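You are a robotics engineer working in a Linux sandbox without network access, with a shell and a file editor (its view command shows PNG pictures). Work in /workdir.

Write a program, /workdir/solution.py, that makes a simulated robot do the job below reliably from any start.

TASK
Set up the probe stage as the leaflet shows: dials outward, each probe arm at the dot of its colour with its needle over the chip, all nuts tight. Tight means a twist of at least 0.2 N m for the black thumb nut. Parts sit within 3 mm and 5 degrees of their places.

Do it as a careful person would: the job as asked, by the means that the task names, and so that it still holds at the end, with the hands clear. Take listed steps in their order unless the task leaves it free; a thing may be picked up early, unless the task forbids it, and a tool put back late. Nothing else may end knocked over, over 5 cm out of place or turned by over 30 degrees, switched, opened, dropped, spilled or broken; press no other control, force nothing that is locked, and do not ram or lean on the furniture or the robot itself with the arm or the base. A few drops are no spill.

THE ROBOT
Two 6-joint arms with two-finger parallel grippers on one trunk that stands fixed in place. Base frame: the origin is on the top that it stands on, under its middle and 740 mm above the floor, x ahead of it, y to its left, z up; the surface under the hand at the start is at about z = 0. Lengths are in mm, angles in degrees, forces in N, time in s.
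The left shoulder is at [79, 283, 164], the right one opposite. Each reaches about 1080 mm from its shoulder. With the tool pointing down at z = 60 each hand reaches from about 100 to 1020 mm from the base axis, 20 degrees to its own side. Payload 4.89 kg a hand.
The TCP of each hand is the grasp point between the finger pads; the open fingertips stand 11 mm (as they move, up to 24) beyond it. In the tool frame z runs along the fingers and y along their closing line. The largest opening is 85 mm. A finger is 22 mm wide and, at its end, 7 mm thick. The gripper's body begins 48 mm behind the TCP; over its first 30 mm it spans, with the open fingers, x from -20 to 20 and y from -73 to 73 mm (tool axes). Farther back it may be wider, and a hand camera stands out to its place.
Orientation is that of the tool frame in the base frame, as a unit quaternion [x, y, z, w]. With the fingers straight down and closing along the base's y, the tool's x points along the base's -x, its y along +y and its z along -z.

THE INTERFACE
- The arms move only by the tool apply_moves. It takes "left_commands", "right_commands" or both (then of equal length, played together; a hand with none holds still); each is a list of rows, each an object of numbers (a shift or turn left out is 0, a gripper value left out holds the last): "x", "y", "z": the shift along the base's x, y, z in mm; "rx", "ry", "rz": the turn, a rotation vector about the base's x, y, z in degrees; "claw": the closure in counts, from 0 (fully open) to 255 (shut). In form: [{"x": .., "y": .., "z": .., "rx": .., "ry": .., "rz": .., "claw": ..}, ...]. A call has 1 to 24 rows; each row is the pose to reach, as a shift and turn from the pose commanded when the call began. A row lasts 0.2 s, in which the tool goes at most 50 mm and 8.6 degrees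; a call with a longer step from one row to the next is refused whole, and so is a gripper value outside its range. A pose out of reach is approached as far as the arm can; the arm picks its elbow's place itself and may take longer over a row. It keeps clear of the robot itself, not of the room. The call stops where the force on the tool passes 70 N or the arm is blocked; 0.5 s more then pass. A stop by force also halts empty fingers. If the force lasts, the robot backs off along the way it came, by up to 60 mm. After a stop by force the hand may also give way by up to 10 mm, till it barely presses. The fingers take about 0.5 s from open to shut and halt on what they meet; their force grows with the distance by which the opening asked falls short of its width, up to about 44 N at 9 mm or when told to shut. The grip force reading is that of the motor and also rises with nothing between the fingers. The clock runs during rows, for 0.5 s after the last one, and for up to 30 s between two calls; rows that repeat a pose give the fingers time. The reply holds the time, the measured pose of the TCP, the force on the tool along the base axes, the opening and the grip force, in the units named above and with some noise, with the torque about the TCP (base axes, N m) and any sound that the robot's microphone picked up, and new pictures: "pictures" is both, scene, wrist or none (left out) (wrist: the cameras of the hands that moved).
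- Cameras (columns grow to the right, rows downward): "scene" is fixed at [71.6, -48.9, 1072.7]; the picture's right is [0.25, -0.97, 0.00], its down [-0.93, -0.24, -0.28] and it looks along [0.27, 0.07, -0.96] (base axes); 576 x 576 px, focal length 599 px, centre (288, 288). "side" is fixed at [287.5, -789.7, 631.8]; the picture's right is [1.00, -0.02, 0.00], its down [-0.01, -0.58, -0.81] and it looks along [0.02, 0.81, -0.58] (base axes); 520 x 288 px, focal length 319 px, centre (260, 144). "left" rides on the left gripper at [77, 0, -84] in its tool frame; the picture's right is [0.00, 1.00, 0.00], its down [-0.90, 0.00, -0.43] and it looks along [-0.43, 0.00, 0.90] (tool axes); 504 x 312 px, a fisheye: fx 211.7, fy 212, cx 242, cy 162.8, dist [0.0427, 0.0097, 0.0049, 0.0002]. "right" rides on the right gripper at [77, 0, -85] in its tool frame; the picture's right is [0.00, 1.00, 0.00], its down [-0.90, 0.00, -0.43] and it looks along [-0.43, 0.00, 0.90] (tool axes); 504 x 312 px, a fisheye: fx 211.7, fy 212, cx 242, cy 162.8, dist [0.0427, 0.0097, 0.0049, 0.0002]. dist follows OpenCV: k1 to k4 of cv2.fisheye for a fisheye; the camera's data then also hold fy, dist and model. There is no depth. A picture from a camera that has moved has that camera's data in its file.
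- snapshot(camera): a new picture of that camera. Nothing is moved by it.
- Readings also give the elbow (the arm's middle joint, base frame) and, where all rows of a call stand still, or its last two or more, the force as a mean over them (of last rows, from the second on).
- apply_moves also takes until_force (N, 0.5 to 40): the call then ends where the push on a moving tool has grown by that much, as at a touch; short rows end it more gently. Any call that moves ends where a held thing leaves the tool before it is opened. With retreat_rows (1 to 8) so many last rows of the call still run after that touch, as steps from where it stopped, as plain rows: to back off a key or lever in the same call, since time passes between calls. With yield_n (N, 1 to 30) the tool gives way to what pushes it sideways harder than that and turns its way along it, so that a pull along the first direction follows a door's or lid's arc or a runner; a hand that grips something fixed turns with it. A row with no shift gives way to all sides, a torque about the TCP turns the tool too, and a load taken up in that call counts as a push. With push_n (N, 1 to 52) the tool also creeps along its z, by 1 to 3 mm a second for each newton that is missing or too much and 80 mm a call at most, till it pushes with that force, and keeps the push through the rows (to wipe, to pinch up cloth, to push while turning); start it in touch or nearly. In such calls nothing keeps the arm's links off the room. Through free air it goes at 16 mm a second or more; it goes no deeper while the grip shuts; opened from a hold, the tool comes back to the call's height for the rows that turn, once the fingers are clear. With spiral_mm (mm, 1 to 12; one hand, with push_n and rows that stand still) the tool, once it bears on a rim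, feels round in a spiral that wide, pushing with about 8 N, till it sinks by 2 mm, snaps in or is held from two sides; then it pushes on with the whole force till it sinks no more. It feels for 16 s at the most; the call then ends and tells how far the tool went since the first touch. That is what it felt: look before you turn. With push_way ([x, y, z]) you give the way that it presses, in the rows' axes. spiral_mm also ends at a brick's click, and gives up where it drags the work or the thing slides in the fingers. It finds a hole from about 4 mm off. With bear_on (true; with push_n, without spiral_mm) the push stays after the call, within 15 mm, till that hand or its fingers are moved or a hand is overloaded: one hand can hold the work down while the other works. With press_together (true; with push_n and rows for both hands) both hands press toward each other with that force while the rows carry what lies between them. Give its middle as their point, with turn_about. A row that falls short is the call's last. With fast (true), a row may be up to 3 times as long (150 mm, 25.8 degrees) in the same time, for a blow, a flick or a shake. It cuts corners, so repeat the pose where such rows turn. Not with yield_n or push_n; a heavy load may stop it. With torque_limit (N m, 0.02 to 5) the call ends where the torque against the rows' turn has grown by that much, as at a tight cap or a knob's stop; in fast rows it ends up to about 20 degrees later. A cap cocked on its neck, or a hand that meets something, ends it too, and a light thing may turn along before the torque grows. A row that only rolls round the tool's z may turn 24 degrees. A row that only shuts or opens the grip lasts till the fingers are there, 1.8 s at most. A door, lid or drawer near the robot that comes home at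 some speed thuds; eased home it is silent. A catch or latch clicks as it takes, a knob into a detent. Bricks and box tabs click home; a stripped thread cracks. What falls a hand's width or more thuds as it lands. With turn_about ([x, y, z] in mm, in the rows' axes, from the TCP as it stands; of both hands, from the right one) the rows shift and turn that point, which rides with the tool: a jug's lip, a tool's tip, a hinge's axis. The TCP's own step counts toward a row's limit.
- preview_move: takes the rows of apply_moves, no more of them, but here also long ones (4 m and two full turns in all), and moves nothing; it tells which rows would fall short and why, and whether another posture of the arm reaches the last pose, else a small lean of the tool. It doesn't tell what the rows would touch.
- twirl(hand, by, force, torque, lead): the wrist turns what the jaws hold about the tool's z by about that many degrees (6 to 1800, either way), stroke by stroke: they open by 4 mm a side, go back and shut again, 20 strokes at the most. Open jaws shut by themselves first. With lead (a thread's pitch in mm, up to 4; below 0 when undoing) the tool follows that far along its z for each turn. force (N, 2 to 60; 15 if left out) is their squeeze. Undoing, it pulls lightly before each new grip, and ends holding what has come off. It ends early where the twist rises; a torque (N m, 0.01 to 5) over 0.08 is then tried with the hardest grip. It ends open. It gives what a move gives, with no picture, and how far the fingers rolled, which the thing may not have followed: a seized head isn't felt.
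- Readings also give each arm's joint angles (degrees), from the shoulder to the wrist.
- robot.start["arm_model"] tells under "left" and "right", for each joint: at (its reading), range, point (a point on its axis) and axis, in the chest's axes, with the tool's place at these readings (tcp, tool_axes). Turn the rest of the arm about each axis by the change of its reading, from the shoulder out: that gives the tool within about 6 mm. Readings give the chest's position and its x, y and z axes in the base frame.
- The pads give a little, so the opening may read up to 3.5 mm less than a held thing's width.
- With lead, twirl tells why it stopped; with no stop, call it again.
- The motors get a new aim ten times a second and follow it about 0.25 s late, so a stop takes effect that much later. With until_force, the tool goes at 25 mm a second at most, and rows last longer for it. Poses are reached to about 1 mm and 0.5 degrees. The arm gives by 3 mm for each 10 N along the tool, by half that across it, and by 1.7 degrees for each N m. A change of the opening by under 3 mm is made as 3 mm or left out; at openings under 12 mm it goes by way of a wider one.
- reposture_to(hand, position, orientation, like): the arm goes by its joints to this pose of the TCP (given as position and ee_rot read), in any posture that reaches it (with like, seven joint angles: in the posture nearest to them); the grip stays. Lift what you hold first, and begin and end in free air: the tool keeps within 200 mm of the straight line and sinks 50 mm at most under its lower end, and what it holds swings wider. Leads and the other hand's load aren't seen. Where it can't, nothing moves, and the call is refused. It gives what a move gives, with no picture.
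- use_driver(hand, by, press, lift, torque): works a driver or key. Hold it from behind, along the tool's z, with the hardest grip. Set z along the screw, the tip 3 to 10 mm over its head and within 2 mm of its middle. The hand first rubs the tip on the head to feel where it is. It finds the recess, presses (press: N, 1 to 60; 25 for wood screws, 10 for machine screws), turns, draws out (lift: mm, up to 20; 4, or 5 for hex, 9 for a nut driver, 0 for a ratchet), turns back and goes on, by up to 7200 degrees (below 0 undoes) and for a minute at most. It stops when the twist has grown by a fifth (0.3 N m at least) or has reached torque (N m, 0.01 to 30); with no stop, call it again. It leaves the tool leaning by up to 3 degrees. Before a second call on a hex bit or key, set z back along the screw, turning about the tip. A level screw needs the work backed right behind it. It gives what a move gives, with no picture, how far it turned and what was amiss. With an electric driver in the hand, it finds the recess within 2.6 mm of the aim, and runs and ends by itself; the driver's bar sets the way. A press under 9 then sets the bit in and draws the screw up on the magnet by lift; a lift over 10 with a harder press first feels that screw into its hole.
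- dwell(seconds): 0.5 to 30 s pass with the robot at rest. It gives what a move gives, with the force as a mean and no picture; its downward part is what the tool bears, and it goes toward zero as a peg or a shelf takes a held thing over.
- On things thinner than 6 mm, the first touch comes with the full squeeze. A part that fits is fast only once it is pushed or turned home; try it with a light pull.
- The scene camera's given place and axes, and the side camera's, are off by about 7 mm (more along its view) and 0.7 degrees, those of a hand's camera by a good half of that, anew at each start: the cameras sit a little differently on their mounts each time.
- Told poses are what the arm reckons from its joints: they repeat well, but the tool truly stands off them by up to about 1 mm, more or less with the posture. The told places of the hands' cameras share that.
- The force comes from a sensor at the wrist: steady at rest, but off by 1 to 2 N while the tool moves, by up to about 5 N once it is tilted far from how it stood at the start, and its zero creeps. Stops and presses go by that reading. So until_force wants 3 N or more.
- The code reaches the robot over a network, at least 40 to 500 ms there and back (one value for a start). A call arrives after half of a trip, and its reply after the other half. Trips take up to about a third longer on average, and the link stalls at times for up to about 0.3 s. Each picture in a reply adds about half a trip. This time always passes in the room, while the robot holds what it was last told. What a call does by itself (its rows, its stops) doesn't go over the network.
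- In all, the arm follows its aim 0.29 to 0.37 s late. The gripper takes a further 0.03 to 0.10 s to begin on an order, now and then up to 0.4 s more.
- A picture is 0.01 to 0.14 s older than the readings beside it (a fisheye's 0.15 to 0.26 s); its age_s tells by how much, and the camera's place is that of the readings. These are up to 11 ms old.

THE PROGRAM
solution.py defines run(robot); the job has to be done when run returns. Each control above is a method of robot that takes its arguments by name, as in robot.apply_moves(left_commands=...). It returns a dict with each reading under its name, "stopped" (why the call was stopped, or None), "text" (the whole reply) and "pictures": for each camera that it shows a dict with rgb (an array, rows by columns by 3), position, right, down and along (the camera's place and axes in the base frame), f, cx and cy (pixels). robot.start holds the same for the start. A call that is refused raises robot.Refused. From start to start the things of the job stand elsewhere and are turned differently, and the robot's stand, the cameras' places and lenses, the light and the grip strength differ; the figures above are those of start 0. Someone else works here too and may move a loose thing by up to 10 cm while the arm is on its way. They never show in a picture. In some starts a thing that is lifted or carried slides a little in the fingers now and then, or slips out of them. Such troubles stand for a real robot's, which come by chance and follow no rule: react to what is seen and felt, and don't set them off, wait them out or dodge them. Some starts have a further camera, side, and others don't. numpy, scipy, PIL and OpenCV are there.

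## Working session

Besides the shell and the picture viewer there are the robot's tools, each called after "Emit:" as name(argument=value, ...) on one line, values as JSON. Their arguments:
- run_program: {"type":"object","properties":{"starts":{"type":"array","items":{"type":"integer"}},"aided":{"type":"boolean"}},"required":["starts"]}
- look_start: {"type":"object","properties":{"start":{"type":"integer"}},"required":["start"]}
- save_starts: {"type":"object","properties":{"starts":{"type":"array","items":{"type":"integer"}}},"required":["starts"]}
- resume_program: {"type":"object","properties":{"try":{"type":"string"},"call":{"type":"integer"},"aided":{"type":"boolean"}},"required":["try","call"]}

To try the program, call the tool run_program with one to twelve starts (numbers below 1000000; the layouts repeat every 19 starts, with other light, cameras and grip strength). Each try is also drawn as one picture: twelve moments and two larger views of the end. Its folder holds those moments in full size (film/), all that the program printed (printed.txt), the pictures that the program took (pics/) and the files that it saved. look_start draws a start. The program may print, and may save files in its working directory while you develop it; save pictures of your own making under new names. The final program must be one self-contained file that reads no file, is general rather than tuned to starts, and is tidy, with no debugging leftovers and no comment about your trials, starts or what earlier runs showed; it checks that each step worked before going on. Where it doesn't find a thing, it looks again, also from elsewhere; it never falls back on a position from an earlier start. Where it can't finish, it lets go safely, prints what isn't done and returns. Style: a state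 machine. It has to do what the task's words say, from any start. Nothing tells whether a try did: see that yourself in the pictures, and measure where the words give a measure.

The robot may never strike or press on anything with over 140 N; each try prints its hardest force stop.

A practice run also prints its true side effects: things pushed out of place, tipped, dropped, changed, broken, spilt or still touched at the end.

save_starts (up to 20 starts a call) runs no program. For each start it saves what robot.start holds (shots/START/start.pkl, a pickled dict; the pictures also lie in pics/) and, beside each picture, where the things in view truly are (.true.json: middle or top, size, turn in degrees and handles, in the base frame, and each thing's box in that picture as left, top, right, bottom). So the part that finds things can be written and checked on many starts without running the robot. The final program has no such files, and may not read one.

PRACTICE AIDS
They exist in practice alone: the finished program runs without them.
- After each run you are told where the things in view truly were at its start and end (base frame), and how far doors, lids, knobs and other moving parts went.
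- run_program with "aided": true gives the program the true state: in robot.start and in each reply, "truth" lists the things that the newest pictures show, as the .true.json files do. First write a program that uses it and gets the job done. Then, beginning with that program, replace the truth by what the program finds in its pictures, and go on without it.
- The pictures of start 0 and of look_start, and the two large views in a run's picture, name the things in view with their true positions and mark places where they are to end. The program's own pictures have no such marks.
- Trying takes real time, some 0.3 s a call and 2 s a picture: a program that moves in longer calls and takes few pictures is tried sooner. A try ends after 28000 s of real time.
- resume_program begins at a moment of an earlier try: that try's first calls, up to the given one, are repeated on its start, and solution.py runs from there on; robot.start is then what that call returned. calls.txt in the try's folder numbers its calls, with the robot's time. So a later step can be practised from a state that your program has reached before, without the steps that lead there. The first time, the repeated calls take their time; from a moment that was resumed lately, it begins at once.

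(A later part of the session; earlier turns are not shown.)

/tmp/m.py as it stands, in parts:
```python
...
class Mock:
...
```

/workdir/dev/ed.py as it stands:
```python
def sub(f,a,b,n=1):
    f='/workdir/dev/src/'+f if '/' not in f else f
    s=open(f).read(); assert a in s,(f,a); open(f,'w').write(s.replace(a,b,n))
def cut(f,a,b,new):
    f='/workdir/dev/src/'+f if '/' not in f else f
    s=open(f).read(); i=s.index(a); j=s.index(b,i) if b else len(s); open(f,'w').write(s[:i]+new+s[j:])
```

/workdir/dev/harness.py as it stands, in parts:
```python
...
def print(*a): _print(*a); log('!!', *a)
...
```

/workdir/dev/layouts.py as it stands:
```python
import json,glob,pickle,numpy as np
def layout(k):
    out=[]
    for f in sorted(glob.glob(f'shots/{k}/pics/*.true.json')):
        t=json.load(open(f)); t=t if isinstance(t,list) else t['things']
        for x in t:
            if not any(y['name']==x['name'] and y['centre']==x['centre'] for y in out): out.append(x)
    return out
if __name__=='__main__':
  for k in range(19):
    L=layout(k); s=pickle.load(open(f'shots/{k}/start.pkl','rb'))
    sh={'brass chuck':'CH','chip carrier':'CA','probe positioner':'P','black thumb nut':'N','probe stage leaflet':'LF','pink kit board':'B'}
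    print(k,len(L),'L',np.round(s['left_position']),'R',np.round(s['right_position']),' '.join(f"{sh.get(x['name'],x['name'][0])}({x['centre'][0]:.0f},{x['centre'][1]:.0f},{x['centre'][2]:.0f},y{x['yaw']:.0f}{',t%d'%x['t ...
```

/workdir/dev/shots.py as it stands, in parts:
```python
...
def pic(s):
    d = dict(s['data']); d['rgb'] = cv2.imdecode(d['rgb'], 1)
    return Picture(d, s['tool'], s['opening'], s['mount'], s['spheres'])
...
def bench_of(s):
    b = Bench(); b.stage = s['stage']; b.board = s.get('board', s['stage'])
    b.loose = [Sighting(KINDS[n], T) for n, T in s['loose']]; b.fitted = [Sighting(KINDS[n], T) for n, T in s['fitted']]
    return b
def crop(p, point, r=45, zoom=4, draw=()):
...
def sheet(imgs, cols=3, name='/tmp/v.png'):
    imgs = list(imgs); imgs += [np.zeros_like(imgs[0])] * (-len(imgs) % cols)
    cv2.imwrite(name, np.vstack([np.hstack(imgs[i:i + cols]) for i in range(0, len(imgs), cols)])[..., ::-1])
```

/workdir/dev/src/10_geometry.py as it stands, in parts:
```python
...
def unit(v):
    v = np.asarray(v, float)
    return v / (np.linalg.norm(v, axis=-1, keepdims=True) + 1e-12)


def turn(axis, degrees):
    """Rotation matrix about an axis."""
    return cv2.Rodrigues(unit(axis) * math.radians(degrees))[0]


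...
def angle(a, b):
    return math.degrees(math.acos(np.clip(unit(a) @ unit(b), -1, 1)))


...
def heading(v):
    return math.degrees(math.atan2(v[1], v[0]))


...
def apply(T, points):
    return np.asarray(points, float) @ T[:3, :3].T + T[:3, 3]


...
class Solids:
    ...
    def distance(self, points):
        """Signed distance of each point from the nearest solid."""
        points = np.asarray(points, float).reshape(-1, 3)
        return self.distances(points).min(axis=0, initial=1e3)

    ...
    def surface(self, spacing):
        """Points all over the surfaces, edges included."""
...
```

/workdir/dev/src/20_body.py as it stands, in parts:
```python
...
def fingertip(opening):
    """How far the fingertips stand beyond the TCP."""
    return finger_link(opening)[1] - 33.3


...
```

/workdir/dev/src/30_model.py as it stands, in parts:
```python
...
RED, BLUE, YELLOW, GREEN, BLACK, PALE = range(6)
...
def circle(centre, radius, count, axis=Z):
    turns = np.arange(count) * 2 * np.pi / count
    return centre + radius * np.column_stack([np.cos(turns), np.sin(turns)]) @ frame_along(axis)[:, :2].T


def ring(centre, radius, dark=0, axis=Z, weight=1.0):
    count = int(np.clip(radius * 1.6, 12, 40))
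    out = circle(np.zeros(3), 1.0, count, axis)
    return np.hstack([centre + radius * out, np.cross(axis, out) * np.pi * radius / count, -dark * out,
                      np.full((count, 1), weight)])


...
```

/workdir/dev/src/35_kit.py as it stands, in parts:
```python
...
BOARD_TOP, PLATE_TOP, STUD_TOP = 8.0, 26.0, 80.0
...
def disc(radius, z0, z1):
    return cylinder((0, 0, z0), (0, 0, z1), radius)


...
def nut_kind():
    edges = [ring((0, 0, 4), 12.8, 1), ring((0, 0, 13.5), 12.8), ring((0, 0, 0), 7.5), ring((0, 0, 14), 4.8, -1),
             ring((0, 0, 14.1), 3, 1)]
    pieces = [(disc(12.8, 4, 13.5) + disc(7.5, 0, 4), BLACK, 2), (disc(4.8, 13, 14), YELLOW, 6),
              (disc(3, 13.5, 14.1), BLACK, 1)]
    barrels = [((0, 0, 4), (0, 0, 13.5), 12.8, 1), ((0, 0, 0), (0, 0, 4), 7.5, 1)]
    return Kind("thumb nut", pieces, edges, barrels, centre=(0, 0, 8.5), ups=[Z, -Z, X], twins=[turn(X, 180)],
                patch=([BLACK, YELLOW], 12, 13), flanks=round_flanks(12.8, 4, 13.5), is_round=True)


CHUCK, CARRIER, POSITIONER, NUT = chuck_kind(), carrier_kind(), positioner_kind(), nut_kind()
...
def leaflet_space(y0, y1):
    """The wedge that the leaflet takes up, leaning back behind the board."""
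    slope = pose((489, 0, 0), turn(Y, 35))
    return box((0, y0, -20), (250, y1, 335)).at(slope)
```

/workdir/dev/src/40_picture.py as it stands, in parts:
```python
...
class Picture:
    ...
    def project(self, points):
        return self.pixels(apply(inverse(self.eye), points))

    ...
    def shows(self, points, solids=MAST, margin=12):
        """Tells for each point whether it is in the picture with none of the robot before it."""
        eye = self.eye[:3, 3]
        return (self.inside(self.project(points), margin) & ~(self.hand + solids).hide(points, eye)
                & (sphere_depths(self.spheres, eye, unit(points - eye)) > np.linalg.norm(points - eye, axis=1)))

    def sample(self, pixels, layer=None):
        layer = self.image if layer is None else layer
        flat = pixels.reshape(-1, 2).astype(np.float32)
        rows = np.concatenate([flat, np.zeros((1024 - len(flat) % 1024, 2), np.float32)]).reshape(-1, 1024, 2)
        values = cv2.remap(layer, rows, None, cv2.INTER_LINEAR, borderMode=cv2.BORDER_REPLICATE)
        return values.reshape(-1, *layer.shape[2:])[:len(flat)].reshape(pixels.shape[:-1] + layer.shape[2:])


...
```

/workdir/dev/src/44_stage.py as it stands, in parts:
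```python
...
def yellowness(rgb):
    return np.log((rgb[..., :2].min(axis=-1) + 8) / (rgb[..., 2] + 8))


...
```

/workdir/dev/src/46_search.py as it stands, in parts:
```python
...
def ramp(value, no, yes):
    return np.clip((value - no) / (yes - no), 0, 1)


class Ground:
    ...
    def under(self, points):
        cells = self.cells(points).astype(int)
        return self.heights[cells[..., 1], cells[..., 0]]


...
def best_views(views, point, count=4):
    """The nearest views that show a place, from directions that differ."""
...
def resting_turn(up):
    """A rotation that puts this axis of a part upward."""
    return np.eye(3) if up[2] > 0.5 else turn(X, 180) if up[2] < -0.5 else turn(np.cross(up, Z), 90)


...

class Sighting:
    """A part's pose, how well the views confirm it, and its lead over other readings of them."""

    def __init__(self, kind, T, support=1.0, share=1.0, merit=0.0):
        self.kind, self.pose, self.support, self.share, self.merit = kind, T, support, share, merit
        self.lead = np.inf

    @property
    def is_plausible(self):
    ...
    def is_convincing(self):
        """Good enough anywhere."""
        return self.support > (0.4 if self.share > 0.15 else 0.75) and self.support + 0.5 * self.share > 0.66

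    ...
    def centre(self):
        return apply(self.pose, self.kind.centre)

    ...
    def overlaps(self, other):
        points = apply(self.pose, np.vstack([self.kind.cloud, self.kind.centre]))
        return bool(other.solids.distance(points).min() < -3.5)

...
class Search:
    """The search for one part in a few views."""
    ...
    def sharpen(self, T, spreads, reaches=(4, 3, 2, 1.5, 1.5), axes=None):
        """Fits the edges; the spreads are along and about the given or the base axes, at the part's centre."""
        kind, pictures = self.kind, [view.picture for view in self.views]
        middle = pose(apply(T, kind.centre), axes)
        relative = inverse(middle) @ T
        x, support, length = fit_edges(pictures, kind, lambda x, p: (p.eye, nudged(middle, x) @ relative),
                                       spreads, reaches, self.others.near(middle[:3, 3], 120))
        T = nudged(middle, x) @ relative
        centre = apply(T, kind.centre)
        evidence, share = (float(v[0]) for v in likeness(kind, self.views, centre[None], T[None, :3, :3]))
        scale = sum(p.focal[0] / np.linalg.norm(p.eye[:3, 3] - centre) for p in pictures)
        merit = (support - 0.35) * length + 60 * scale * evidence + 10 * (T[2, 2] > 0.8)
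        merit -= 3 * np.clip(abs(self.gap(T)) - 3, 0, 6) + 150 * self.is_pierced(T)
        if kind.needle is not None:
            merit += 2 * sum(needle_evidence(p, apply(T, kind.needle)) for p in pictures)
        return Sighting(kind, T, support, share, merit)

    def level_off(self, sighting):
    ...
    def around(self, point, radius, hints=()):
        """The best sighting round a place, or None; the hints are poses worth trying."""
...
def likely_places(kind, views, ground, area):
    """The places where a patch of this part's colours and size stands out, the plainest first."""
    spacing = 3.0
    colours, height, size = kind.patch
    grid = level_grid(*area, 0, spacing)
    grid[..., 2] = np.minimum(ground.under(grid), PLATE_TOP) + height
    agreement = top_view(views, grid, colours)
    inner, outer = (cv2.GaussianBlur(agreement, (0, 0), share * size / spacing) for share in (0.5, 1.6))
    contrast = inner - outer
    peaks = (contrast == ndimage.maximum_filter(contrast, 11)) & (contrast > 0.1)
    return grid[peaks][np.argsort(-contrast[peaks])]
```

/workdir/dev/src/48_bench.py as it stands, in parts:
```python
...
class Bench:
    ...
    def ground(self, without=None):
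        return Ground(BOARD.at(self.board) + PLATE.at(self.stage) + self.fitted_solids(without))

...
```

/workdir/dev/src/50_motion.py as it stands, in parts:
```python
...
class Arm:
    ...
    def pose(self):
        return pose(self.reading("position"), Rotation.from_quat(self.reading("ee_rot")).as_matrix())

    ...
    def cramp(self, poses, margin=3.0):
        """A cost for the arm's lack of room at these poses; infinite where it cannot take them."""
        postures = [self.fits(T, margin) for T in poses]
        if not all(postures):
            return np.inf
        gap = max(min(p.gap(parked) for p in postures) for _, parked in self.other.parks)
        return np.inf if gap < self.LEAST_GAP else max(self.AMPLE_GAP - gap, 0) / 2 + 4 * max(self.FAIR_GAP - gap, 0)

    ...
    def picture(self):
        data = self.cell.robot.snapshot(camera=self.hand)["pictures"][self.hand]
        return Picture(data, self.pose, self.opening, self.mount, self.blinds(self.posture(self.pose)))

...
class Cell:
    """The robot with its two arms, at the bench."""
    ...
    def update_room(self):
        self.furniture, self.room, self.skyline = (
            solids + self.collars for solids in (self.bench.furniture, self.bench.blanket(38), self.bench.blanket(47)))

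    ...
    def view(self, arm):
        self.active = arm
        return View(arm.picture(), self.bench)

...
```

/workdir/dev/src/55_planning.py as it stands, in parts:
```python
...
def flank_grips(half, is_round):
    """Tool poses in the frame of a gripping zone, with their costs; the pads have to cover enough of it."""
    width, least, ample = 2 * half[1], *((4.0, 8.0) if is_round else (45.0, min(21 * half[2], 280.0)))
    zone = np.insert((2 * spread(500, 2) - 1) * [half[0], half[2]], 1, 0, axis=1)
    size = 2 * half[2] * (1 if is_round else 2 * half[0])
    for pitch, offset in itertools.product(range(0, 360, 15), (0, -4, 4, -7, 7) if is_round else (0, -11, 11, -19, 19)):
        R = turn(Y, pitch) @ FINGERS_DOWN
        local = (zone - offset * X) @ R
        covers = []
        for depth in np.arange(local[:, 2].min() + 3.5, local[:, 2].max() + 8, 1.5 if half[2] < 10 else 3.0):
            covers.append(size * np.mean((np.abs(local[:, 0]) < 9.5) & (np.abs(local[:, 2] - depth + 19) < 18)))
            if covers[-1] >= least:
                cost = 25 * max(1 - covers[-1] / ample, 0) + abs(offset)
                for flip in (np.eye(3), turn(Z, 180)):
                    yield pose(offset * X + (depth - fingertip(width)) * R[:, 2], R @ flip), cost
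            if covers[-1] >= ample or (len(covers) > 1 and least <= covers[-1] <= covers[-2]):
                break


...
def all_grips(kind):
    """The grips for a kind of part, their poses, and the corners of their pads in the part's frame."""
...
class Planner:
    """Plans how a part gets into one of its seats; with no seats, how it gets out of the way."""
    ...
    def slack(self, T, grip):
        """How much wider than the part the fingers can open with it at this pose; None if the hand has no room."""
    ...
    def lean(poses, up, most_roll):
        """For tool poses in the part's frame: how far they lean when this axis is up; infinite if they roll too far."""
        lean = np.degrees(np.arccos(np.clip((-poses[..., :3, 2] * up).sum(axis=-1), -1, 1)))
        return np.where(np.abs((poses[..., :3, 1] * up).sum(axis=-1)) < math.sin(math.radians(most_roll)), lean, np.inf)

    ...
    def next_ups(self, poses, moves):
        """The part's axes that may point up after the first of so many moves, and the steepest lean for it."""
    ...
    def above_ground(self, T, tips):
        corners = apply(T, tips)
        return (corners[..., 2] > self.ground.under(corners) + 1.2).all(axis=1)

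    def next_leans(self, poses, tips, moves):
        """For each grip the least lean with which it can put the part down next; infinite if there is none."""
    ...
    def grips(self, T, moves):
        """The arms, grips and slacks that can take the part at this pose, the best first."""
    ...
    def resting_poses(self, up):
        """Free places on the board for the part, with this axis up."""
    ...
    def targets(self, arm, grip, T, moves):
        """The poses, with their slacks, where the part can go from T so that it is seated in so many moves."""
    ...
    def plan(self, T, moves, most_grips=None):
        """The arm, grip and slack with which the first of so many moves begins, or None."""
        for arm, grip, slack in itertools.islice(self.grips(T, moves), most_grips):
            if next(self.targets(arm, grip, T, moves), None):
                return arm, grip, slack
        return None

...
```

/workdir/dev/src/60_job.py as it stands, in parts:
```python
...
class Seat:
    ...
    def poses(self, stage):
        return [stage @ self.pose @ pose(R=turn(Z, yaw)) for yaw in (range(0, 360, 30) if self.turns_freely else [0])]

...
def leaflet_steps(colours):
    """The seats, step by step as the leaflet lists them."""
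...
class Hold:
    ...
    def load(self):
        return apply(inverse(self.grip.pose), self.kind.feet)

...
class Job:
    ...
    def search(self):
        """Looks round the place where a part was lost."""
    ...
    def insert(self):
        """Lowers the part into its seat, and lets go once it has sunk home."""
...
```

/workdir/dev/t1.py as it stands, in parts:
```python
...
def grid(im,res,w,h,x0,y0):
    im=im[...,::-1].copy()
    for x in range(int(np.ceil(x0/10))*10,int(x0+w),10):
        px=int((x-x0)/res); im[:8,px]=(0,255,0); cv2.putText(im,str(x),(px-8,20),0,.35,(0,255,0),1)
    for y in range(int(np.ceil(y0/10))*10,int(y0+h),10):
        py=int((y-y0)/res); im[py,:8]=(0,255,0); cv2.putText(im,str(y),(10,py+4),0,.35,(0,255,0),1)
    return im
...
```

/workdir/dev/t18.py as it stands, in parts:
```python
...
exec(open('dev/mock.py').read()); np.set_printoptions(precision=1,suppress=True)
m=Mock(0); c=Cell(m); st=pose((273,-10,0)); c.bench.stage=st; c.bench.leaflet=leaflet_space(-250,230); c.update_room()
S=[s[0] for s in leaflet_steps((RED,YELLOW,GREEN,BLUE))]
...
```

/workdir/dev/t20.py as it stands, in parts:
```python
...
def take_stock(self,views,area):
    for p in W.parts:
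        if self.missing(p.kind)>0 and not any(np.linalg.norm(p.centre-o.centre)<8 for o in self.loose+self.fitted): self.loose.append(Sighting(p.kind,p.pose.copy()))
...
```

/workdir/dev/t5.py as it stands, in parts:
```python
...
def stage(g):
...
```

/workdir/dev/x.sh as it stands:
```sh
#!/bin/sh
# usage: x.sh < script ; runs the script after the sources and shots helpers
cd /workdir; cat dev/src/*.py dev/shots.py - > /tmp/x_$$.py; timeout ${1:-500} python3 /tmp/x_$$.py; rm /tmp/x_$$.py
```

```bash
cd /workdir && dev/x.sh <<'EOF'
S=load('014_start14'); T=load('014_start17')
imgs=[crop(pic(S[i]),(283,-26,50),40,4) for i in (35,36,37)]+[crop(pic(T[i]),(338,41,33),40,4) for i in (141,142,143,144,145)]
for i in (35,37): print([t for t in S[i]['truth'] if 'carrier' in t['name']])
print([t for t in T[145]['truth'] if 'nut' in t['name']])
sheet(imgs,4)
EOF
```

```text
[{'name': 'chip carrier', 'centre': [283.0, -26.0, 50.0], 'size': [36.0, 36.0, 15.0], 'yaw': -85.0, 'tilt': 0, 'foot_top_z': [42.0, 57.0]}]
[{'name': 'chip carrier', 'centre': [283.0, -26.0, 50.0], 'size': [36.0, 36.0, 15.0], 'yaw': -85.0, 'tilt': 0, 'foot_top_z': [42.0, 57.0]}]
[{'name': 'black thumb nut', 'centre': [228.0, -80.0, 75.0], 'size': [26.0, 25.0, 14.0], 'yaw': -45.0, 'tilt': 0, 'foot_top_z': [68.0, 82.0]}, {'name': 'black thumb nut', 'centre': [338.0, 41.0, 33.0], 'size': [26.0, 25.0, 14.0], 'yaw': 135.0, 'tilt': 180, 'foot_top_z': [26.0, 40.0]}, {'name': 'black thumb nut', 'centre': [315.0, -80.0, 75.0], 'size': [26.0, 25.0, 14.0], 'yaw': -26.0, 'tilt': 0, 'foot_top_z': [68.0, 82.0]}, {'name': 'black thumb nut', 'centre': [229.0, 60.0, 75.0], 'size': [26.0, 25.0, 14.0], 'yaw': 163.0, 'tilt': 0, 'foot_top_z': [68.0, 82.0]}]
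```

View /tmp/v.png

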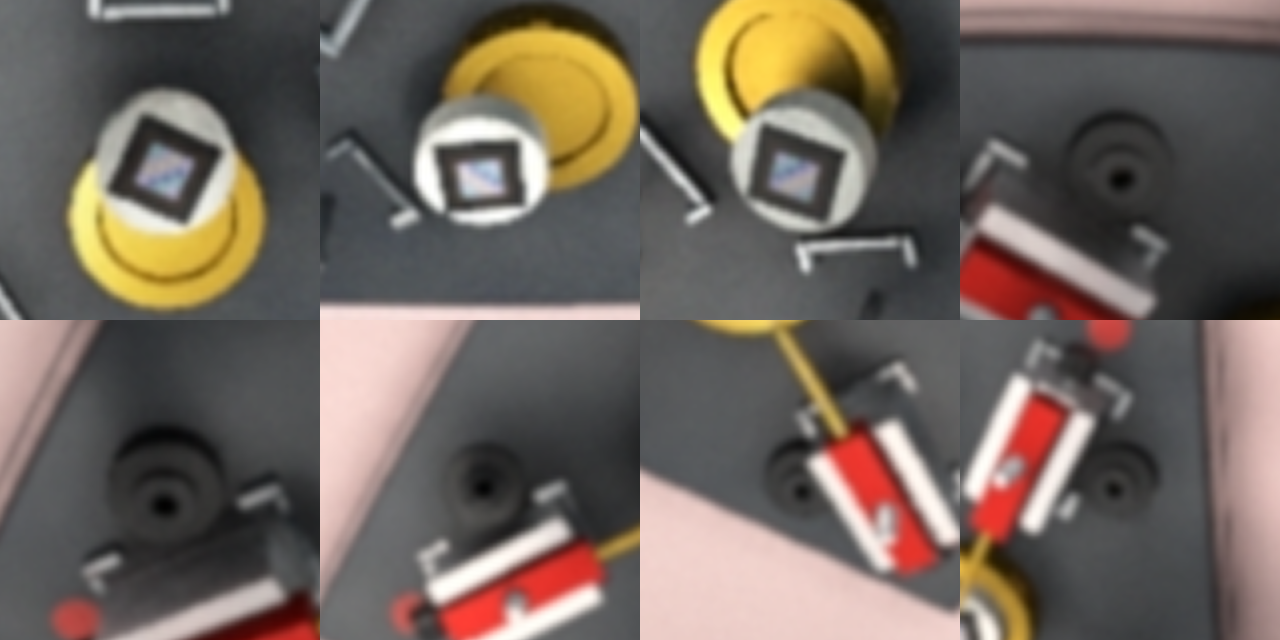

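```bash
cd /workdir && cat > /tmp/e.py <<'EOF'
import sys; sys.path.insert(0,'/workdir/dev')
from ed import *
sub('35_kit.py','''             ring((0, 0, 14.1), 3, 1)]
    pieces = [(disc(12.8, 4, 13.5)''','''             ring((0, 0, 14.1), 3, 1), ring((0, 0, -0.1), 3, 1, weight=2)]
    pieces = [(disc(12.8, 4, 13.5)''')
EOF
python3 /tmp/e.py; dev/x.sh <<'EOF'
T=load('014_start17'); P=pose((338,41,40),turn(X,180))
imgs=[]
for i in (141,142,143,144,145):
    v=view(T[i]); p=v.picture; light=p.image.max(axis=2)
    top=p.sample(p.project(circle(np.array([338,41,36.]),10,12)),light); around=p.sample(p.project(circle(np.array([338,41,26.]),22,12)),light)
    print(i,top.round(),around.round(), 'black',p.sample(p.project(circle(np.array([338,41,36.]),10,12)),v.layers[...,BLACK].astype(np.float32)).mean())
    imgs.append(crop(p,(338,41,33),40,4,[(NUT,P,(0,255,0))]))
b=bench_of(T[145])
for ids in ((143,144,145),(141,142),(141,142,143,144,145)):
    vs=[view(T[i]) for i in ids]
    s=b.search(NUT,vs).sharpen(P,Search.LOOSE); print(ids,s.centre,s.support,s.share,s.merit)
    print(likely_places(NUT,vs,b.ground(),(130,510,-130,250))[:12].round().tolist())
    s=b.search(NUT,vs).around(np.array([338,41,38.]),20); print(s and (s.centre,s.pose[2,2],s.support,s.share,s.merit,s.lead))
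sheet(imgs,3)
EOF
```

```text
141 [55. 55. 55. 51. 45. 43. 49. 53. 55. 56. 55. 55.] [90. 88. 77. 54. 51. 43. 36. 46. 59. 70. 82. 88.] black 0.44749284
142 [49. 53. 57. 55. 52. 55. 52. 54. 55. 49. 40. 42.] [ 93.  92.  82.  58.  44.  29. 102.  69.  83.  75.  58.  69.] black 0.38594833
143 [74. 79. 80. 84. 77. 70. 57. 45. 39. 38. 41. 58.] [100. 104.  99.  82.  47. 101.  71.  56.  55.  70.  81.  93.] black 0.17233704
144 [ 70.  67.  70. 130. 244. 253. 230.  67.  60.  62.  65.  67.] [ 91.  90. 112. 217. 236. 209. 186. 115.  87.  92.  89.  92.] black -0.21458316
145 [55. 50. 48. 44. 45. 48. 55. 62. 68. 66. 65. 64.] [ 89.  85.  76. 107. 168. 242. 139.  97.  83.  80.  82.  88.] black 0.7784093
(143, 144, 145) [337.21  40.97  31.71] 0.4875029359978231 0.4272878175090508 101.8851597865063
[[337.0, 38.0, 38.0], [196.0, -19.0, 38.0], [196.0, 5.0, 38.0], [244.0, -91.0, 38.0], [298.0, -97.0, 38.0], [292.0, 11.0, 38.0], [211.0, 89.0, 38.0], [277.0, -52.0, 38.0], [214.0, 35.0, 38.0], [220.0, -79.0, 38.0], [340.0, -79.0, 38.0], [199.0, 200.0, 20.0]]
(array([337.23,  40.96,  31.92]), np.float64(-0.999999999381721), 0.47990664264385574, 0.38215740192643766, np.float64(93.02290839341575), np.float64(19.438520871171704))
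(141, 142) [337.07  41.39  33.22] 0.38239963991071024 0.5883092142860857 77.02554678049641
[[202.0, -16.0, 38.0], [328.0, 47.0, 38.0], [340.0, -73.0, 38.0], [301.0, -103.0, 38.0], [202.0, 65.0, 38.0], [265.0, -49.0, 38.0], [250.0, -82.0, 38.0], [151.0, -82.0, 12.0], [289.0, 8.0, 38.0], [295.0, -13.0, 38.0], [190.0, -112.0, 38.0], [205.0, 200.0, 20.0]]
(array([337.15,  41.34,  32.29]), np.float64(0.9999999998085258), 0.5139047899632226, 0.308975915046756, np.float64(99.48864898691893), np.float64(20.02138640048618))
(141, 142, 143, 144, 145) [337.07  41.19  32.29] 0.3963459868660385 0.49730138085509207 148.28437157605825
[[337.0, 41.0, 38.0], [199.0, -19.0, 38.0], [199.0, 2.0, 38.0], [301.0, -100.0, 38.0], [289.0, 11.0, 38.0], [244.0, -91.0, 38.0], [265.0, -52.0, 38.0], [340.0, -79.0, 38.0], [211.0, 53.0, 38.0], [253.0, 200.0, 20.0], [202.0, 200.0, 20.0], [253.0, 236.0, 20.0]]
(array([337.01,  41.22,  32.45]), np.float64(-0.9999999999663305), 0.3977428321112605, 0.5129572555527908, np.float64(153.1801609914906), np.float64(19.46218000926342))
```

View /tmp/v.png

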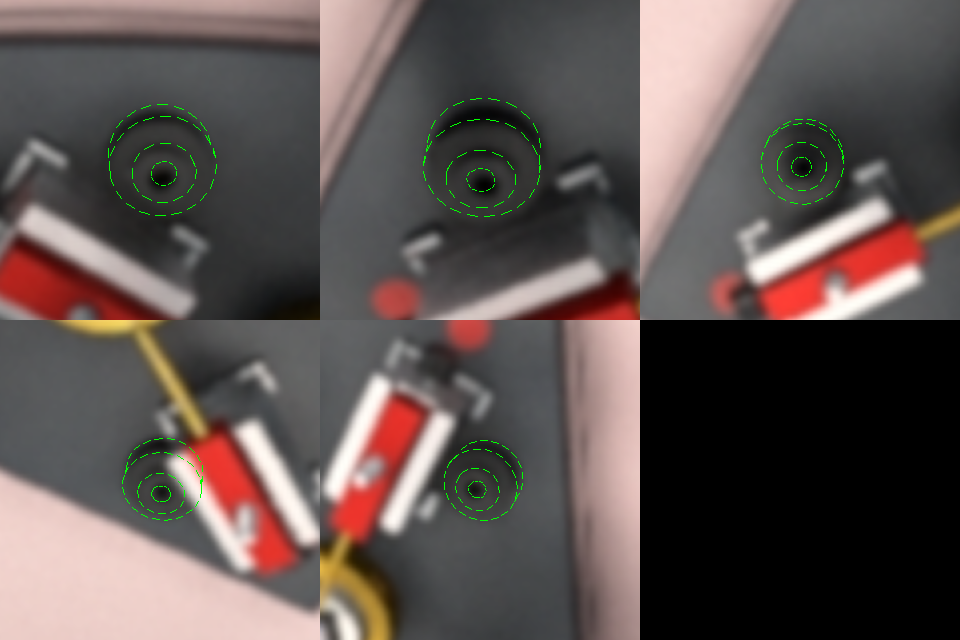

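```bash
cd /workdir && ls runs/*/shots.pkl | tr '\n' ' '; dev/x.sh 560 <<'EOF'
def ins(p,T):
    pts=apply(T,circle(np.array([0,0,14.]),3.9,12)); rgb=p.sample(p.project(pts))
    return float(np.median(yellowness(rgb))), float(yellowness(rgb).mean()), float(yellowness(p.sample(p.project(apply(T,circle(np.array([0,0,13.5]),9.5,12))))).mean())
rows=[]
for run in ['014_start%d'%k for k in (5,7,10,12,13,17,18)]+['011_start2','011_start3','011_start9']:
    S=load(run); n=0
    for i,s in enumerate(S):
        if s['stage'] is None or not s['truth'] or s['tag'] not in('INSPECT','SEARCH','SURVEY','CHECK') or i%4: continue
        for t in s['truth']:
            if 'nut' not in t['name'] or 2<t['tilt']<178: continue
            p=pic(s); c=np.array(t['centre'],float); d=np.linalg.norm(p.eye[:3,3]-c)
            if d>330 or not p.shows(c[None])[0] or angle(p.eye[:3,3]-c,Z)>65: continue
            T=pose(c-7*Z); sg=bench_of(s); sg.loose=[]; sg.fitted=[f for f in sg.fitted if f.kind is not NUT]
            f=sg.search(NUT,[view(s)]).sharpen(T,(1.5,1.5,.1,.1,.1,.1),(3,2,1.5))
            rows.append((d,angle(p.eye[:3,3]-c,Z),t['tilt'],c[2],*ins(p,f.pose),f.support)); n+=1
        if n>25: break
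a=np.array(rows)
for lo,hi in ((0,180),(180,230),(230,280),(280,330)):
    for up in (0,180):
        b=a[(a[:,0]>lo)&(a[:,0]<=hi)&(abs(a[:,2]-up)<5)]
        if len(b): print(lo,hi,up,len(b),'mean yell',np.percentile(b[:,5],[0,5,25,50,100]),'minus rim',np.percentile(b[:,5]-b[:,6],[0,5,25,50,100]))
T=load('014_start17')
for i in (141,142,143,144,145): print(ins(pic(T[i]),pose((337.1,41.3,23.8))))
EOF
```

```text
runs/002_start0/shots.pkl runs/003_start1/shots.pkl runs/005_start1/shots.pkl runs/007_start6/shots.pkl runs/007_start7/shots.pkl runs/007_start8/shots.pkl runs/008_start10/shots.pkl runs/008_start12/shots.pkl runs/008_start18/shots.pkl runs/008_start2/shots.pkl runs/008_start3/shots.pkl runs/010_start0/shots.pkl runs/010_start1/shots.pkl runs/010_start2/shots.pkl runs/011_start0/shots.pkl runs/011_start2/shots.pkl runs/011_start3/shots.pkl runs/011_start4/shots.pkl runs/011_start6/shots.pkl runs/011_start7/shots.pkl runs/011_start8/shots.pkl runs/011_start9/shots.pkl runs/014_start10/shots.pkl runs/014_start11/shots.pkl runs/014_start12/shots.pkl runs/014_start13/shots.pkl runs/014_start14/shots.pkl runs/014_start15/shots.pkl runs/014_start16/shots.pkl runs/014_start17/shots.pkl runs/014_start18/shots.pkl runs/014_start5/shots.pkl runs/014_start6/shots.pkl runs/014_start7/shots.pkl 0 180 0 52 mean yell [0.23 0.34 0.47 0.53 0.7 ] minus rim [0.18 0.34 0.5  0.59 0.72]
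0 180 180 1 mean yell [-0.13 -0.13 -0.13 -0.13 -0.13] minus rim [0.01 0.01 0.01 0.01 0.01]
180 230 0 39 mean yell [0.32 0.34 0.39 0.43 0.57] minus rim [0.32 0.36 0.41 0.47 0.67]
180 230 180 1 mean yell [-0.11 -0.11 -0.11 -0.11 -0.11] minus rim [0.08 0.08 0.08 0.08 0.08]
230 280 0 35 mean yell [0.01 0.19 0.34 0.37 0.5 ] minus rim [0.05 0.2  0.34 0.42 0.67]
230 280 180 1 mean yell [0.01 0.01 0.01 0.01 0.01] minus rim [-0. -0. -0. -0. -0.]
280 330 0 28 mean yell [0.16 0.29 0.36 0.39 0.49] minus rim [0.12 0.26 0.35 0.4  0.54]
(0.01592160016298294, 0.01760905049741268, 0.0161464624106884)
(0.004864382557570934, 0.00646131532266736, 0.014513646252453327)
(-0.002510339953005314, -0.005016461480408907, 0.014666792936623096)
(0.011408563703298569, 0.013371672481298447, 0.014296121895313263)
(0.021153854206204414, 0.017193837091326714, 0.007554348092526197)
```

```bash
cd /workdir && cat > /tmp/e.py <<'EOF'
import sys; sys.path.insert(0,'/workdir/dev')
from ed import *
sub('46_search.py','''class Sighting:''','''def insert_evidence(picture, T):
    """From -1 to 1: whether a nut's brass insert shows where it would at this pose."""
    insert, rim = (apply(T, circle(14 * Z, radius, 12)) for radius in (3.9, 9.5))
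    if unit(picture.eye[:3, 3] - insert[0]) @ T[:3, 2] < 0.35 or not picture.shows(insert, margin=4).all():
        return 0.0
    inner, outer = (yellowness(picture.sample(picture.project(points))).mean() for points in (insert, rim))
    return 2 * float(ramp(inner - outer, 0.06, 0.24)) - 1


class Sighting:''')
sub('46_search.py','''        return Sighting(kind, T, support, share, merit)
''','''        if kind is NUT:
            merit += 25 * sum(insert_evidence(p, T) for p in pictures)
        return Sighting(kind, T, support, share, merit)
''')
sub('46_search.py','''    grid[..., 2] = np.minimum(ground.under(grid), PLATE_TOP) + height
''','''    grid[..., 2] = ground.under(grid) + height
''')
EOF
python3 /tmp/e.py; dev/x.sh 570 <<'EOF'
import time
T=load('014_start17'); b=bench_of(T[145])
for ids in ((143,144,145),(141,142),range(146,162)):
    vs=[view(T[i]) for i in ids]; b=bench_of(T[145]); b.take_stock(vs,(130,510,-130,250)); print([(p.kind.name,p.centre,p.pose[2,2],p.support,p.share,p.lead) for p in b.loose])
T=load('014_start14')
for ids in ((35,36,37),range(38,52)):
    vs=[view(T[i]) for i in ids]; b=bench_of(T[37]); b.take_stock(vs,(90,470,-200,180)); print([(p.kind.name,p.centre,p.pose[2,2],p.support,p.share,p.lead) for p in b.loose if p.kind is CARRIER])
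for run in ['014_start%d'%k for k in (5,10,12,13,16,17)]+['011_start2','011_start9']:
    S=load(run); ids=[i for i,s in enumerate(S) if s['tag'] in ('REVIEW',)][-6:] or [143,144,145]
    b=bench_of(S[ids[-1]]); vs=[view(S[i]) for i in ids]; g=b.ground(); y0=b.stage[1,3]
    taken=sum((p.solids for p in b.loose+b.fitted),b.furniture); out=[]
    for place in [p for p in likely_places(NUT,vs,g,(130,420,y0-190,y0+190)) if taken.distance(p)[0]>5][:7]:
        f=b.search(NUT,best_views(vs,place)).around(place,20)
        out.append('-' if not f else 'ov' if any(f.overlaps(o) for o in b.fitted) else '%s %.2f %.2f'%(f.centre.round(),f.support,f.share))
    print(run,out,flush=True)
EOF
```

```text
[]
[]
[]
[('chip carrier', array([282.78, -26.06,  49.22]), np.float64(0.999999985389169), 0.8255070031233286, 0.31404345680733886, np.float64(224.61605904144463))]
[('chip carrier', array([283.15, -26.53,  48.66]), np.float64(-0.9999999993886769), 0.7098372430923117, 0.4300041534754209, np.float64(47.900345045209804))]
014_start5 ['-', '-', '-', '-', '-', '-', '-']
014_start10 ['-', '-', '-', 'ov', '-', '-', 'ov']
014_start12 ['-', '-', '-', '-', '-', 'ov', '-']
014_start13 ['-', '-', '-', 'ov', '-', '-', '-']
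014_start16 ['-', '-', '-', '-', '-', '-', '-']
014_start17 ['[337.  41.  32.] 0.47 0.46', '-', '-', '-', '-', '-', '-']
011_start2 ['-', '-', '-', '-', '-', '-', '-']
011_start9 ['-', '-', '-', '-', '-', '-', '-']
```

```bash
cd /workdir && cat > /tmp/e.py <<'EOF'
import sys; sys.path.insert(0,'/workdir/dev')
from ed import *
sub('46_search.py','''        """Good enough anywhere."""
''','''        """Good enough anywhere; a black nut on the dark plate shows only faintly."""
        if self.kind is NUT and self.centre[2] > PLATE_TOP:
            return self.is_plausible and self.share > 0.15
''')
sub('/workdir/dev/t18.py','c.bench.stage=st;','c.bench.stage=c.bench.board=st;')
EOF
python3 /tmp/e.py; timeout 550 python3 dev/t18.py 2>&1 | cut -c1-330
```

```text
chuck 7512 0.0
   [0. 0. 1.] 0.1s  | 1r 0->0 tip [0. 0. 6.] c0 at [273. -10.]
   [-0. -0. -1.] 1.0s  | 3r 30->60 tip [ 0. -1.  9.] c0 at [ 403. -322.] | 2r 60->30 tip [ 0. -0.  7.] c0 at [ 403. -330.] | 1r 0->0 tip [0. 0. 6.] c0 at [273. -10.]
   [1. 0. 0.] 0.3s  | 2l 30->60 tip [-1.  0. 11.] c16 at [ 423. -250.] | 1r 0->0 tip [0. 0. 6.] c0 at [273. -10.]
chip carrier 7440 0.0
   [0. 0. 1.] 0.1s  | 1r 0->0 tip [0. 0. 6.] c7 at [273. -10.]
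   [-0. -0. -1.] 9.5s  NO PLAN
   [1. 0. 0.] 7.5s  NO PLAN
positioner 2740 0.1
   [0. 0. 1.] 0.0s  | 1r 0->0 tip [ 0.  0. 18.] c0 at [316.  60.]
   [0. 1. 0.] 0.2s  | 3r 45->45 tip [ 1.  1. 17.] c0 at [ 326. -240.] | 2r 45->45 tip [ 4.  0. 21.] c0 at [ 343. -240.] | 1r 0->0 tip [ 0.  0. 18.] c0 at [316.  60.]
   [-0. -1. -0.] 0.2s  | 3r 45->45 tip [ 2. -2. 17.] c0 at [ 360. -240.] | 2l 45->45 tip [ 4.  0. 21.] c0 at [ 343. -240.] | 1r 0->0 tip [ 0.  0. 18.] c0 at [316.  60.]
   [1. 0. 0.] 0.2s  | 2l 30->60 tip [ 8.  0. 15.] c11 at [423. -90.] | 1r 0->0 tip [ 0.  0. 18.] c0 at [316.  60.]
   [-0. -0. -1.] 0.2s  | 3r 45->45 tip [ 3.  0. 14.] c0 at [ 343. -257.] | 2r 45->45 tip [ 4.  0. 21.] c0 at [ 343. -240.] | 1r 0->0 tip [ 0.  0. 18.] c0 at [316.  60.]
red probe arm 2460 0.0
   [0. 0. 1.] 0.0s  | 1r 0->0 tip [-2.  0.  5.] c4 at [316.  60.]
   [0. 1. 0.] 0.3s  | 3l 30->60 tip [-3.  1.  6.] c7 at [ 338. -237.] | 2r 45->45 tip [-5.  0.  9.] c8 at [ 425. -251.] | 1r 0->0 tip [-2.  0.  5.] c4 at [316.  60.]
   [-0. -1. -0.] 0.2s  | 3l 30->60 tip [-3. -2.  6.] c10 at [ 348. -243.] | 2r 45->45 tip [-5.  0.  9.] c8 at [ 341. -239.] | 1r 0->0 tip [-2.  0.  5.] c4 at [316.  60.]
   [-1. -0. -0.] 0.1s  | 2r 45->45 tip [-5.  0.  9.] c8 at [ 343. -238.] | 1r 0->0 tip [-2.  0.  5.] c4 at [316.  60.]
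   [-0. -0. -1.] 0.2s  | 3l 30->60 tip [-3.  0.  5.] c7 at [ 346. -235.] | 2l 45->45 tip [-5.  0.  9.] c8 at [ 342. -242.] | 1r 0->0 tip [-2.  0.  5.] c4 at [316.  60.]
thumb nut 7560 0.0
   [0. 0. 1.] 0.1s  | 1r 0->0 tip [0. 0. 4.] c0 at [316.  60.]
   [-0. -0. -1.] 4.1s  NO PLAN
   [1. 0. 0.] 0.4s  | 3r 0->0 tip [-3.  0.  9.] c0 at [ 350. -236.] | 2l 45->45 tip [-3.  0. 10.] c11 at [ 343. -240.] | 1r 0->0 tip [0. 0. 4.] c0 at [316.  60.]
```

```bash
cd /workdir && cat > /tmp/e.py <<'EOF'
import sys; sys.path.insert(0,'/workdir/dev')
from ed import *
sub('55_planning.py','(0, -4, 4, -7, 7) if is_round else','(0, -4, 4, -7.5, 7.5) if is_round else')
sub('55_planning.py','''        local = (zone - offset * X) @ R
''','''        aside = offset * (R[:, 0] if is_round else X)
        local = (zone - aside) @ R
''')
sub('55_planning.py','yield pose(offset * X + (depth','yield pose(aside + (depth')
sub('55_planning.py','np.arange(local[:, 2].min() + 3.5, local[:, 2].max() + 8,','np.arange(local[:, 2].min() + 3.5, max(local[:, 2].max(), 3) + 8,')
EOF
python3 /tmp/e.py; timeout 550 python3 dev/t18.py 2>&1 | cut -c1-330 | grep -A3 "^ch\|^thu"
```

```text
chuck 7560 0.0
   [0. 0. 1.] 0.1s  | 1r 0->0 tip [0. 0. 6.] c0 at [273. -10.]
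   [-0. -0. -1.] 1.1s  | 3r 45->45 tip [-4. -1.  7.] c4 at [ 401. -338.] | 2r 60->30 tip [-1. -0.  7.] c0 at [ 403. -330.] | 1r 0->0 tip [0. 0. 6.] c0 at [273. -10.]
   [1. 0. 0.] 0.5s  | 2l 30->60 tip [-3.  0. 11.] c4 at [ 423. -250.] | 1r 0->0 tip [0. 0. 6.] c0 at [273. -10.]
chip carrier 7632 0.0
   [0. 0. 1.] 0.2s  | 1r 0->0 tip [0. 0. 6.] c7 at [273. -10.]
   [-0. -0. -1.] 12.1s  NO PLAN
   [1. 0. 0.] 8.6s  NO PLAN
--
thumb nut 7944 0.0
   [0. 0. 1.] 0.1s  | 1r 0->0 tip [0. 0. 4.] c0 at [316.  60.]
   [-0. -0. -1.] 3.9s  NO PLAN
   [1. 0. 0.] 0.7s  | 3r 0->0 tip [-3.  0.  9.] c0 at [ 350. -236.] | 2l 30->60 tip [-4.  0. 11.] c4 at [ 423. -170.] | 1r 0->0 tip [0. 0. 4.] c0 at [316.  60.]
```

```bash
cd /workdir && cat dev/mock.py > /tmp/m.py && cat >> /tmp/m.py <<'EOF'
m=Mock(0); c=Cell(m); st=pose((273,-10,0)); c.bench.stage=c.bench.board=st; c.bench.leaflet=leaflet_space(-250,230); c.update_room()
S=[s[0] for s in leaflet_steps((RED,YELLOW,GREEN,BLUE))]
for seat,up,moves in ((S[-1],-Z,3),(S[1],-Z,3),(S[1],X,2),(S[-1],X,2)):
    k=seat.kind; R=turn(Z,40)@resting_turn(up); T=pose((380,-250,8-(k.pieces[0][0].surface(8.)@R.T)[:,2].min()),R)
    P=Planner(c,Sighting(k,T),seat.poses(st),[]); grips,poses,tips=all_grips(k)
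    leans=P.lean(poses,T[2,:3],P.MOST_ROLL); u=np.flatnonzero(leans<P.STEEPEST); n0=len(u); u=u[P.above_ground(T,tips[u])]; n1=len(u)
    nl=P.next_leans(poses[u],tips[u],moves); ok=u[np.isfinite(nl)]
    print(k.name,up,n0,n1,len(ok),collections.Counter(zip(leans[ok].round(),nl[np.isfinite(nl)].round())).most_common(12))
    n=0
    for arm,g,sl in P.grips(T,moves):
        n+=1
        if n<4:
            ups,st_=P.next_ups(g.pose,moves); out=[]
            for u2 in ups:
                if P.lean(g.pose,u2,10)<st_+8:
                    rs=P.resting_poses(u2); cr=[P.cramp(arm,t@g.pose) for t in rs]; good=[t for t,x in zip(rs,cr) if x<=6]
                    out.append((u2.round(1),len(rs),len(good),sum(P.slack(t,g) is not None for t in good[:10])))
            print('   ',arm.hand,'lean %.0f camera %s'%(angle((T@g.pose)[:3,2],-Z),'up' if (T@g.pose)[2,0]>0 else 'down'),apply(g.pose,(0,0,fingertip(g.width))).round(1),g.cost,out)
        P.patience=5000
        if n>50: break
    print('   grips',n)
EOF
dev/x.sh 400 < /tmp/m.py 2>&1 | sed 's/np.float64//g'
```

```text
thumb nut [-0. -0. -1.] 3480 480 0 []
   grips 0
chip carrier [-0. -0. -1.] 3408 1776 520 [(((30.0), (60.0)), 232), (((45.0), (45.0)), 192), (((60.0), (30.0)), 96)]
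    right lean 45 camera up [-7.5 -2.   3.7] 7.5 [(array([ 1. ,  0.3, -0. ]), 132, 66, 6)]
    right lean 45 camera up [-7.8  0.   3.7] 7.5 [(array([ 1., -0., -0.]), 132, 59, 5)]
    right lean 45 camera up [-7.5  2.   3.7] 7.5 [(array([ 1. , -0.3, -0. ]), 132, 66, 6)]
   grips 51
chip carrier [1. 0. 0.] 870 530 28 [(((60.0), (30.0)), 8), (((45.0), (45.0)), 8), (((30.0), (60.0)), 4), (((61.0), (30.0)), 4), (((33.0), (60.0)), 4)]
    left lean 45 camera up [-7.7  0.   9.4] 7.5 [(array([0., 0., 1.]), 132, 63, 4)]
    left lean 45 camera up [-6.7  0.  10.5] 7.800000000000001 [(array([0., 0., 1.]), 132, 63, 4)]
    left lean 45 camera down [-7.7  0.   9.4] 7.5 [(array([0., 0., 1.]), 132, 65, 10)]
   grips 16
thumb nut [1. 0. 0.] 960 328 10 [(((30.0), (60.0)), 8), (((60.0), (30.0)), 2)]
    left lean 30 camera up [-4.3  0.  10.9] 4 [(array([0., 0., 1.]), 132, 24, 0)]
    left lean 30 camera down [-4.3  0.  10.9] 4 [(array([0., 0., 1.]), 132, 25, 8)]
    left lean 30 camera up [-6.   0.  13.9] 10.056249999999999 [(array([0., 0., 1.]), 132, 24, 0)]
   grips 8
```

```bash
cd /workdir && cat dev/mock.py > /tmp/m.py && cat >> /tmp/m.py <<'EOF'
m=Mock(0); c=Cell(m); st=pose((273,-10,0)); c.bench.stage=c.bench.board=st; c.bench.leaflet=leaflet_space(-250,230); c.update_room()
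S=[s[0] for s in leaflet_steps((RED,YELLOW,GREEN,BLUE))]
k=NUT; R=resting_turn(-Z); T=pose((380,-250,8-(k.pieces[0][0].surface(8.)@R.T)[:,2].min()),R); print(T)
P=Planner(c,Sighting(k,T),S[-1].poses(st),[]); grips,poses,tips=all_grips(k)
leans=P.lean(poses,T[2,:3],P.MOST_ROLL); u=np.flatnonzero(leans<P.STEEPEST); low=apply(T,tips)[...,2].min(axis=1)-8
for L in (0,15,30,45,60): print(L,sorted(set(zip(low[u][abs(leans[u]-L)<1].round(1).tolist(),[round(grips[i].cost) for i in u[abs(leans[u]-L)<1]])))[-8:])
c.bench.fitted.append(Sighting(CHUCK,st@S[0].pose))
k=CARRIER; R=turn(Z,40)@resting_turn(X); T=pose((380,-250,8-(k.pieces[0][0].surface(8.)@R.T)[:,2].min()),R)
P=Planner(c,Sighting(k,T),S[1].poses(st),[])
for t in P.resting_poses(Z)[:40:5]:
    P.patience=5000; n=0; r=None
    for arm,g,sl in P.grips(t,1):
        n+=1
        if next(P.targets(arm,g,t,1),None): r=n; break
    print(t[:3,3],heading(t[:,0]),r,n,5000-P.patience)
P=Planner(c,Sighting(k,T),S[1].poses(st),[]); print(P.plan(T,2),P.patience,P.dead_ends,len(P.finishes))
EOF
dev/x.sh 400 < /tmp/m.py 2>&1 | sed 's/np.float64//g'
```

```text
[[   1.     0.     0.   380. ]
 [   0.    -1.    -0.  -250. ]
 [   0.     0.    -1.    21.5]
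 [   0.     0.     0.     1. ]]
0 [(-0.1, 4), (-0.1, 8), (1.4, 3), (1.4, 7), (1.4, 11), (2.9, 8), (2.9, 12), (2.9, 15)]
15 [(-0.0, 7), (0.4, 16), (0.5, 10), (1.0, 11), (1.4, 12), (1.9, 15), (2.5, 16), (3.4, 20)]
30 [(-2.9, 5), (-2.2, 4), (-1.6, 11), (-0.9, 9), (-0.4, 8), (0.4, 15), (0.9, 13), (2.2, 18)]
45 [(-5.3, 1), (-4.2, 7), (-3.5, 4), (-2.5, 5), (-1.4, 11), (-1.0, 9), (0.0, 9), (1.1, 15)]
60 [(-6.1, 0), (-5.4, 10), (-3.4, 4), (-2.6, 4), (-1.9, 14), (-0.4, 11), (0.4, 11), (1.1, 17)]
[423. -10.   8.] 0.0 41 41 104
[423. -10.   8.] 149.99999999985 38 38 68
[423. -10.   8.] -60.000000000300034 38 38 68
[423.  70.   8.] 89.99999999990999 32 32 75
[423.  70.   8.] -120.00000000024008 29 29 57
[423. -90.   8.] 29.999999999969994 39 39 82
[423. -90.   8.] 179.99999999981998 41 41 71
[423. -90.   8.] -30.000000000330044 39 39 68
None 4603 Counter({(0, (1.0), 2): 9}) 9
```

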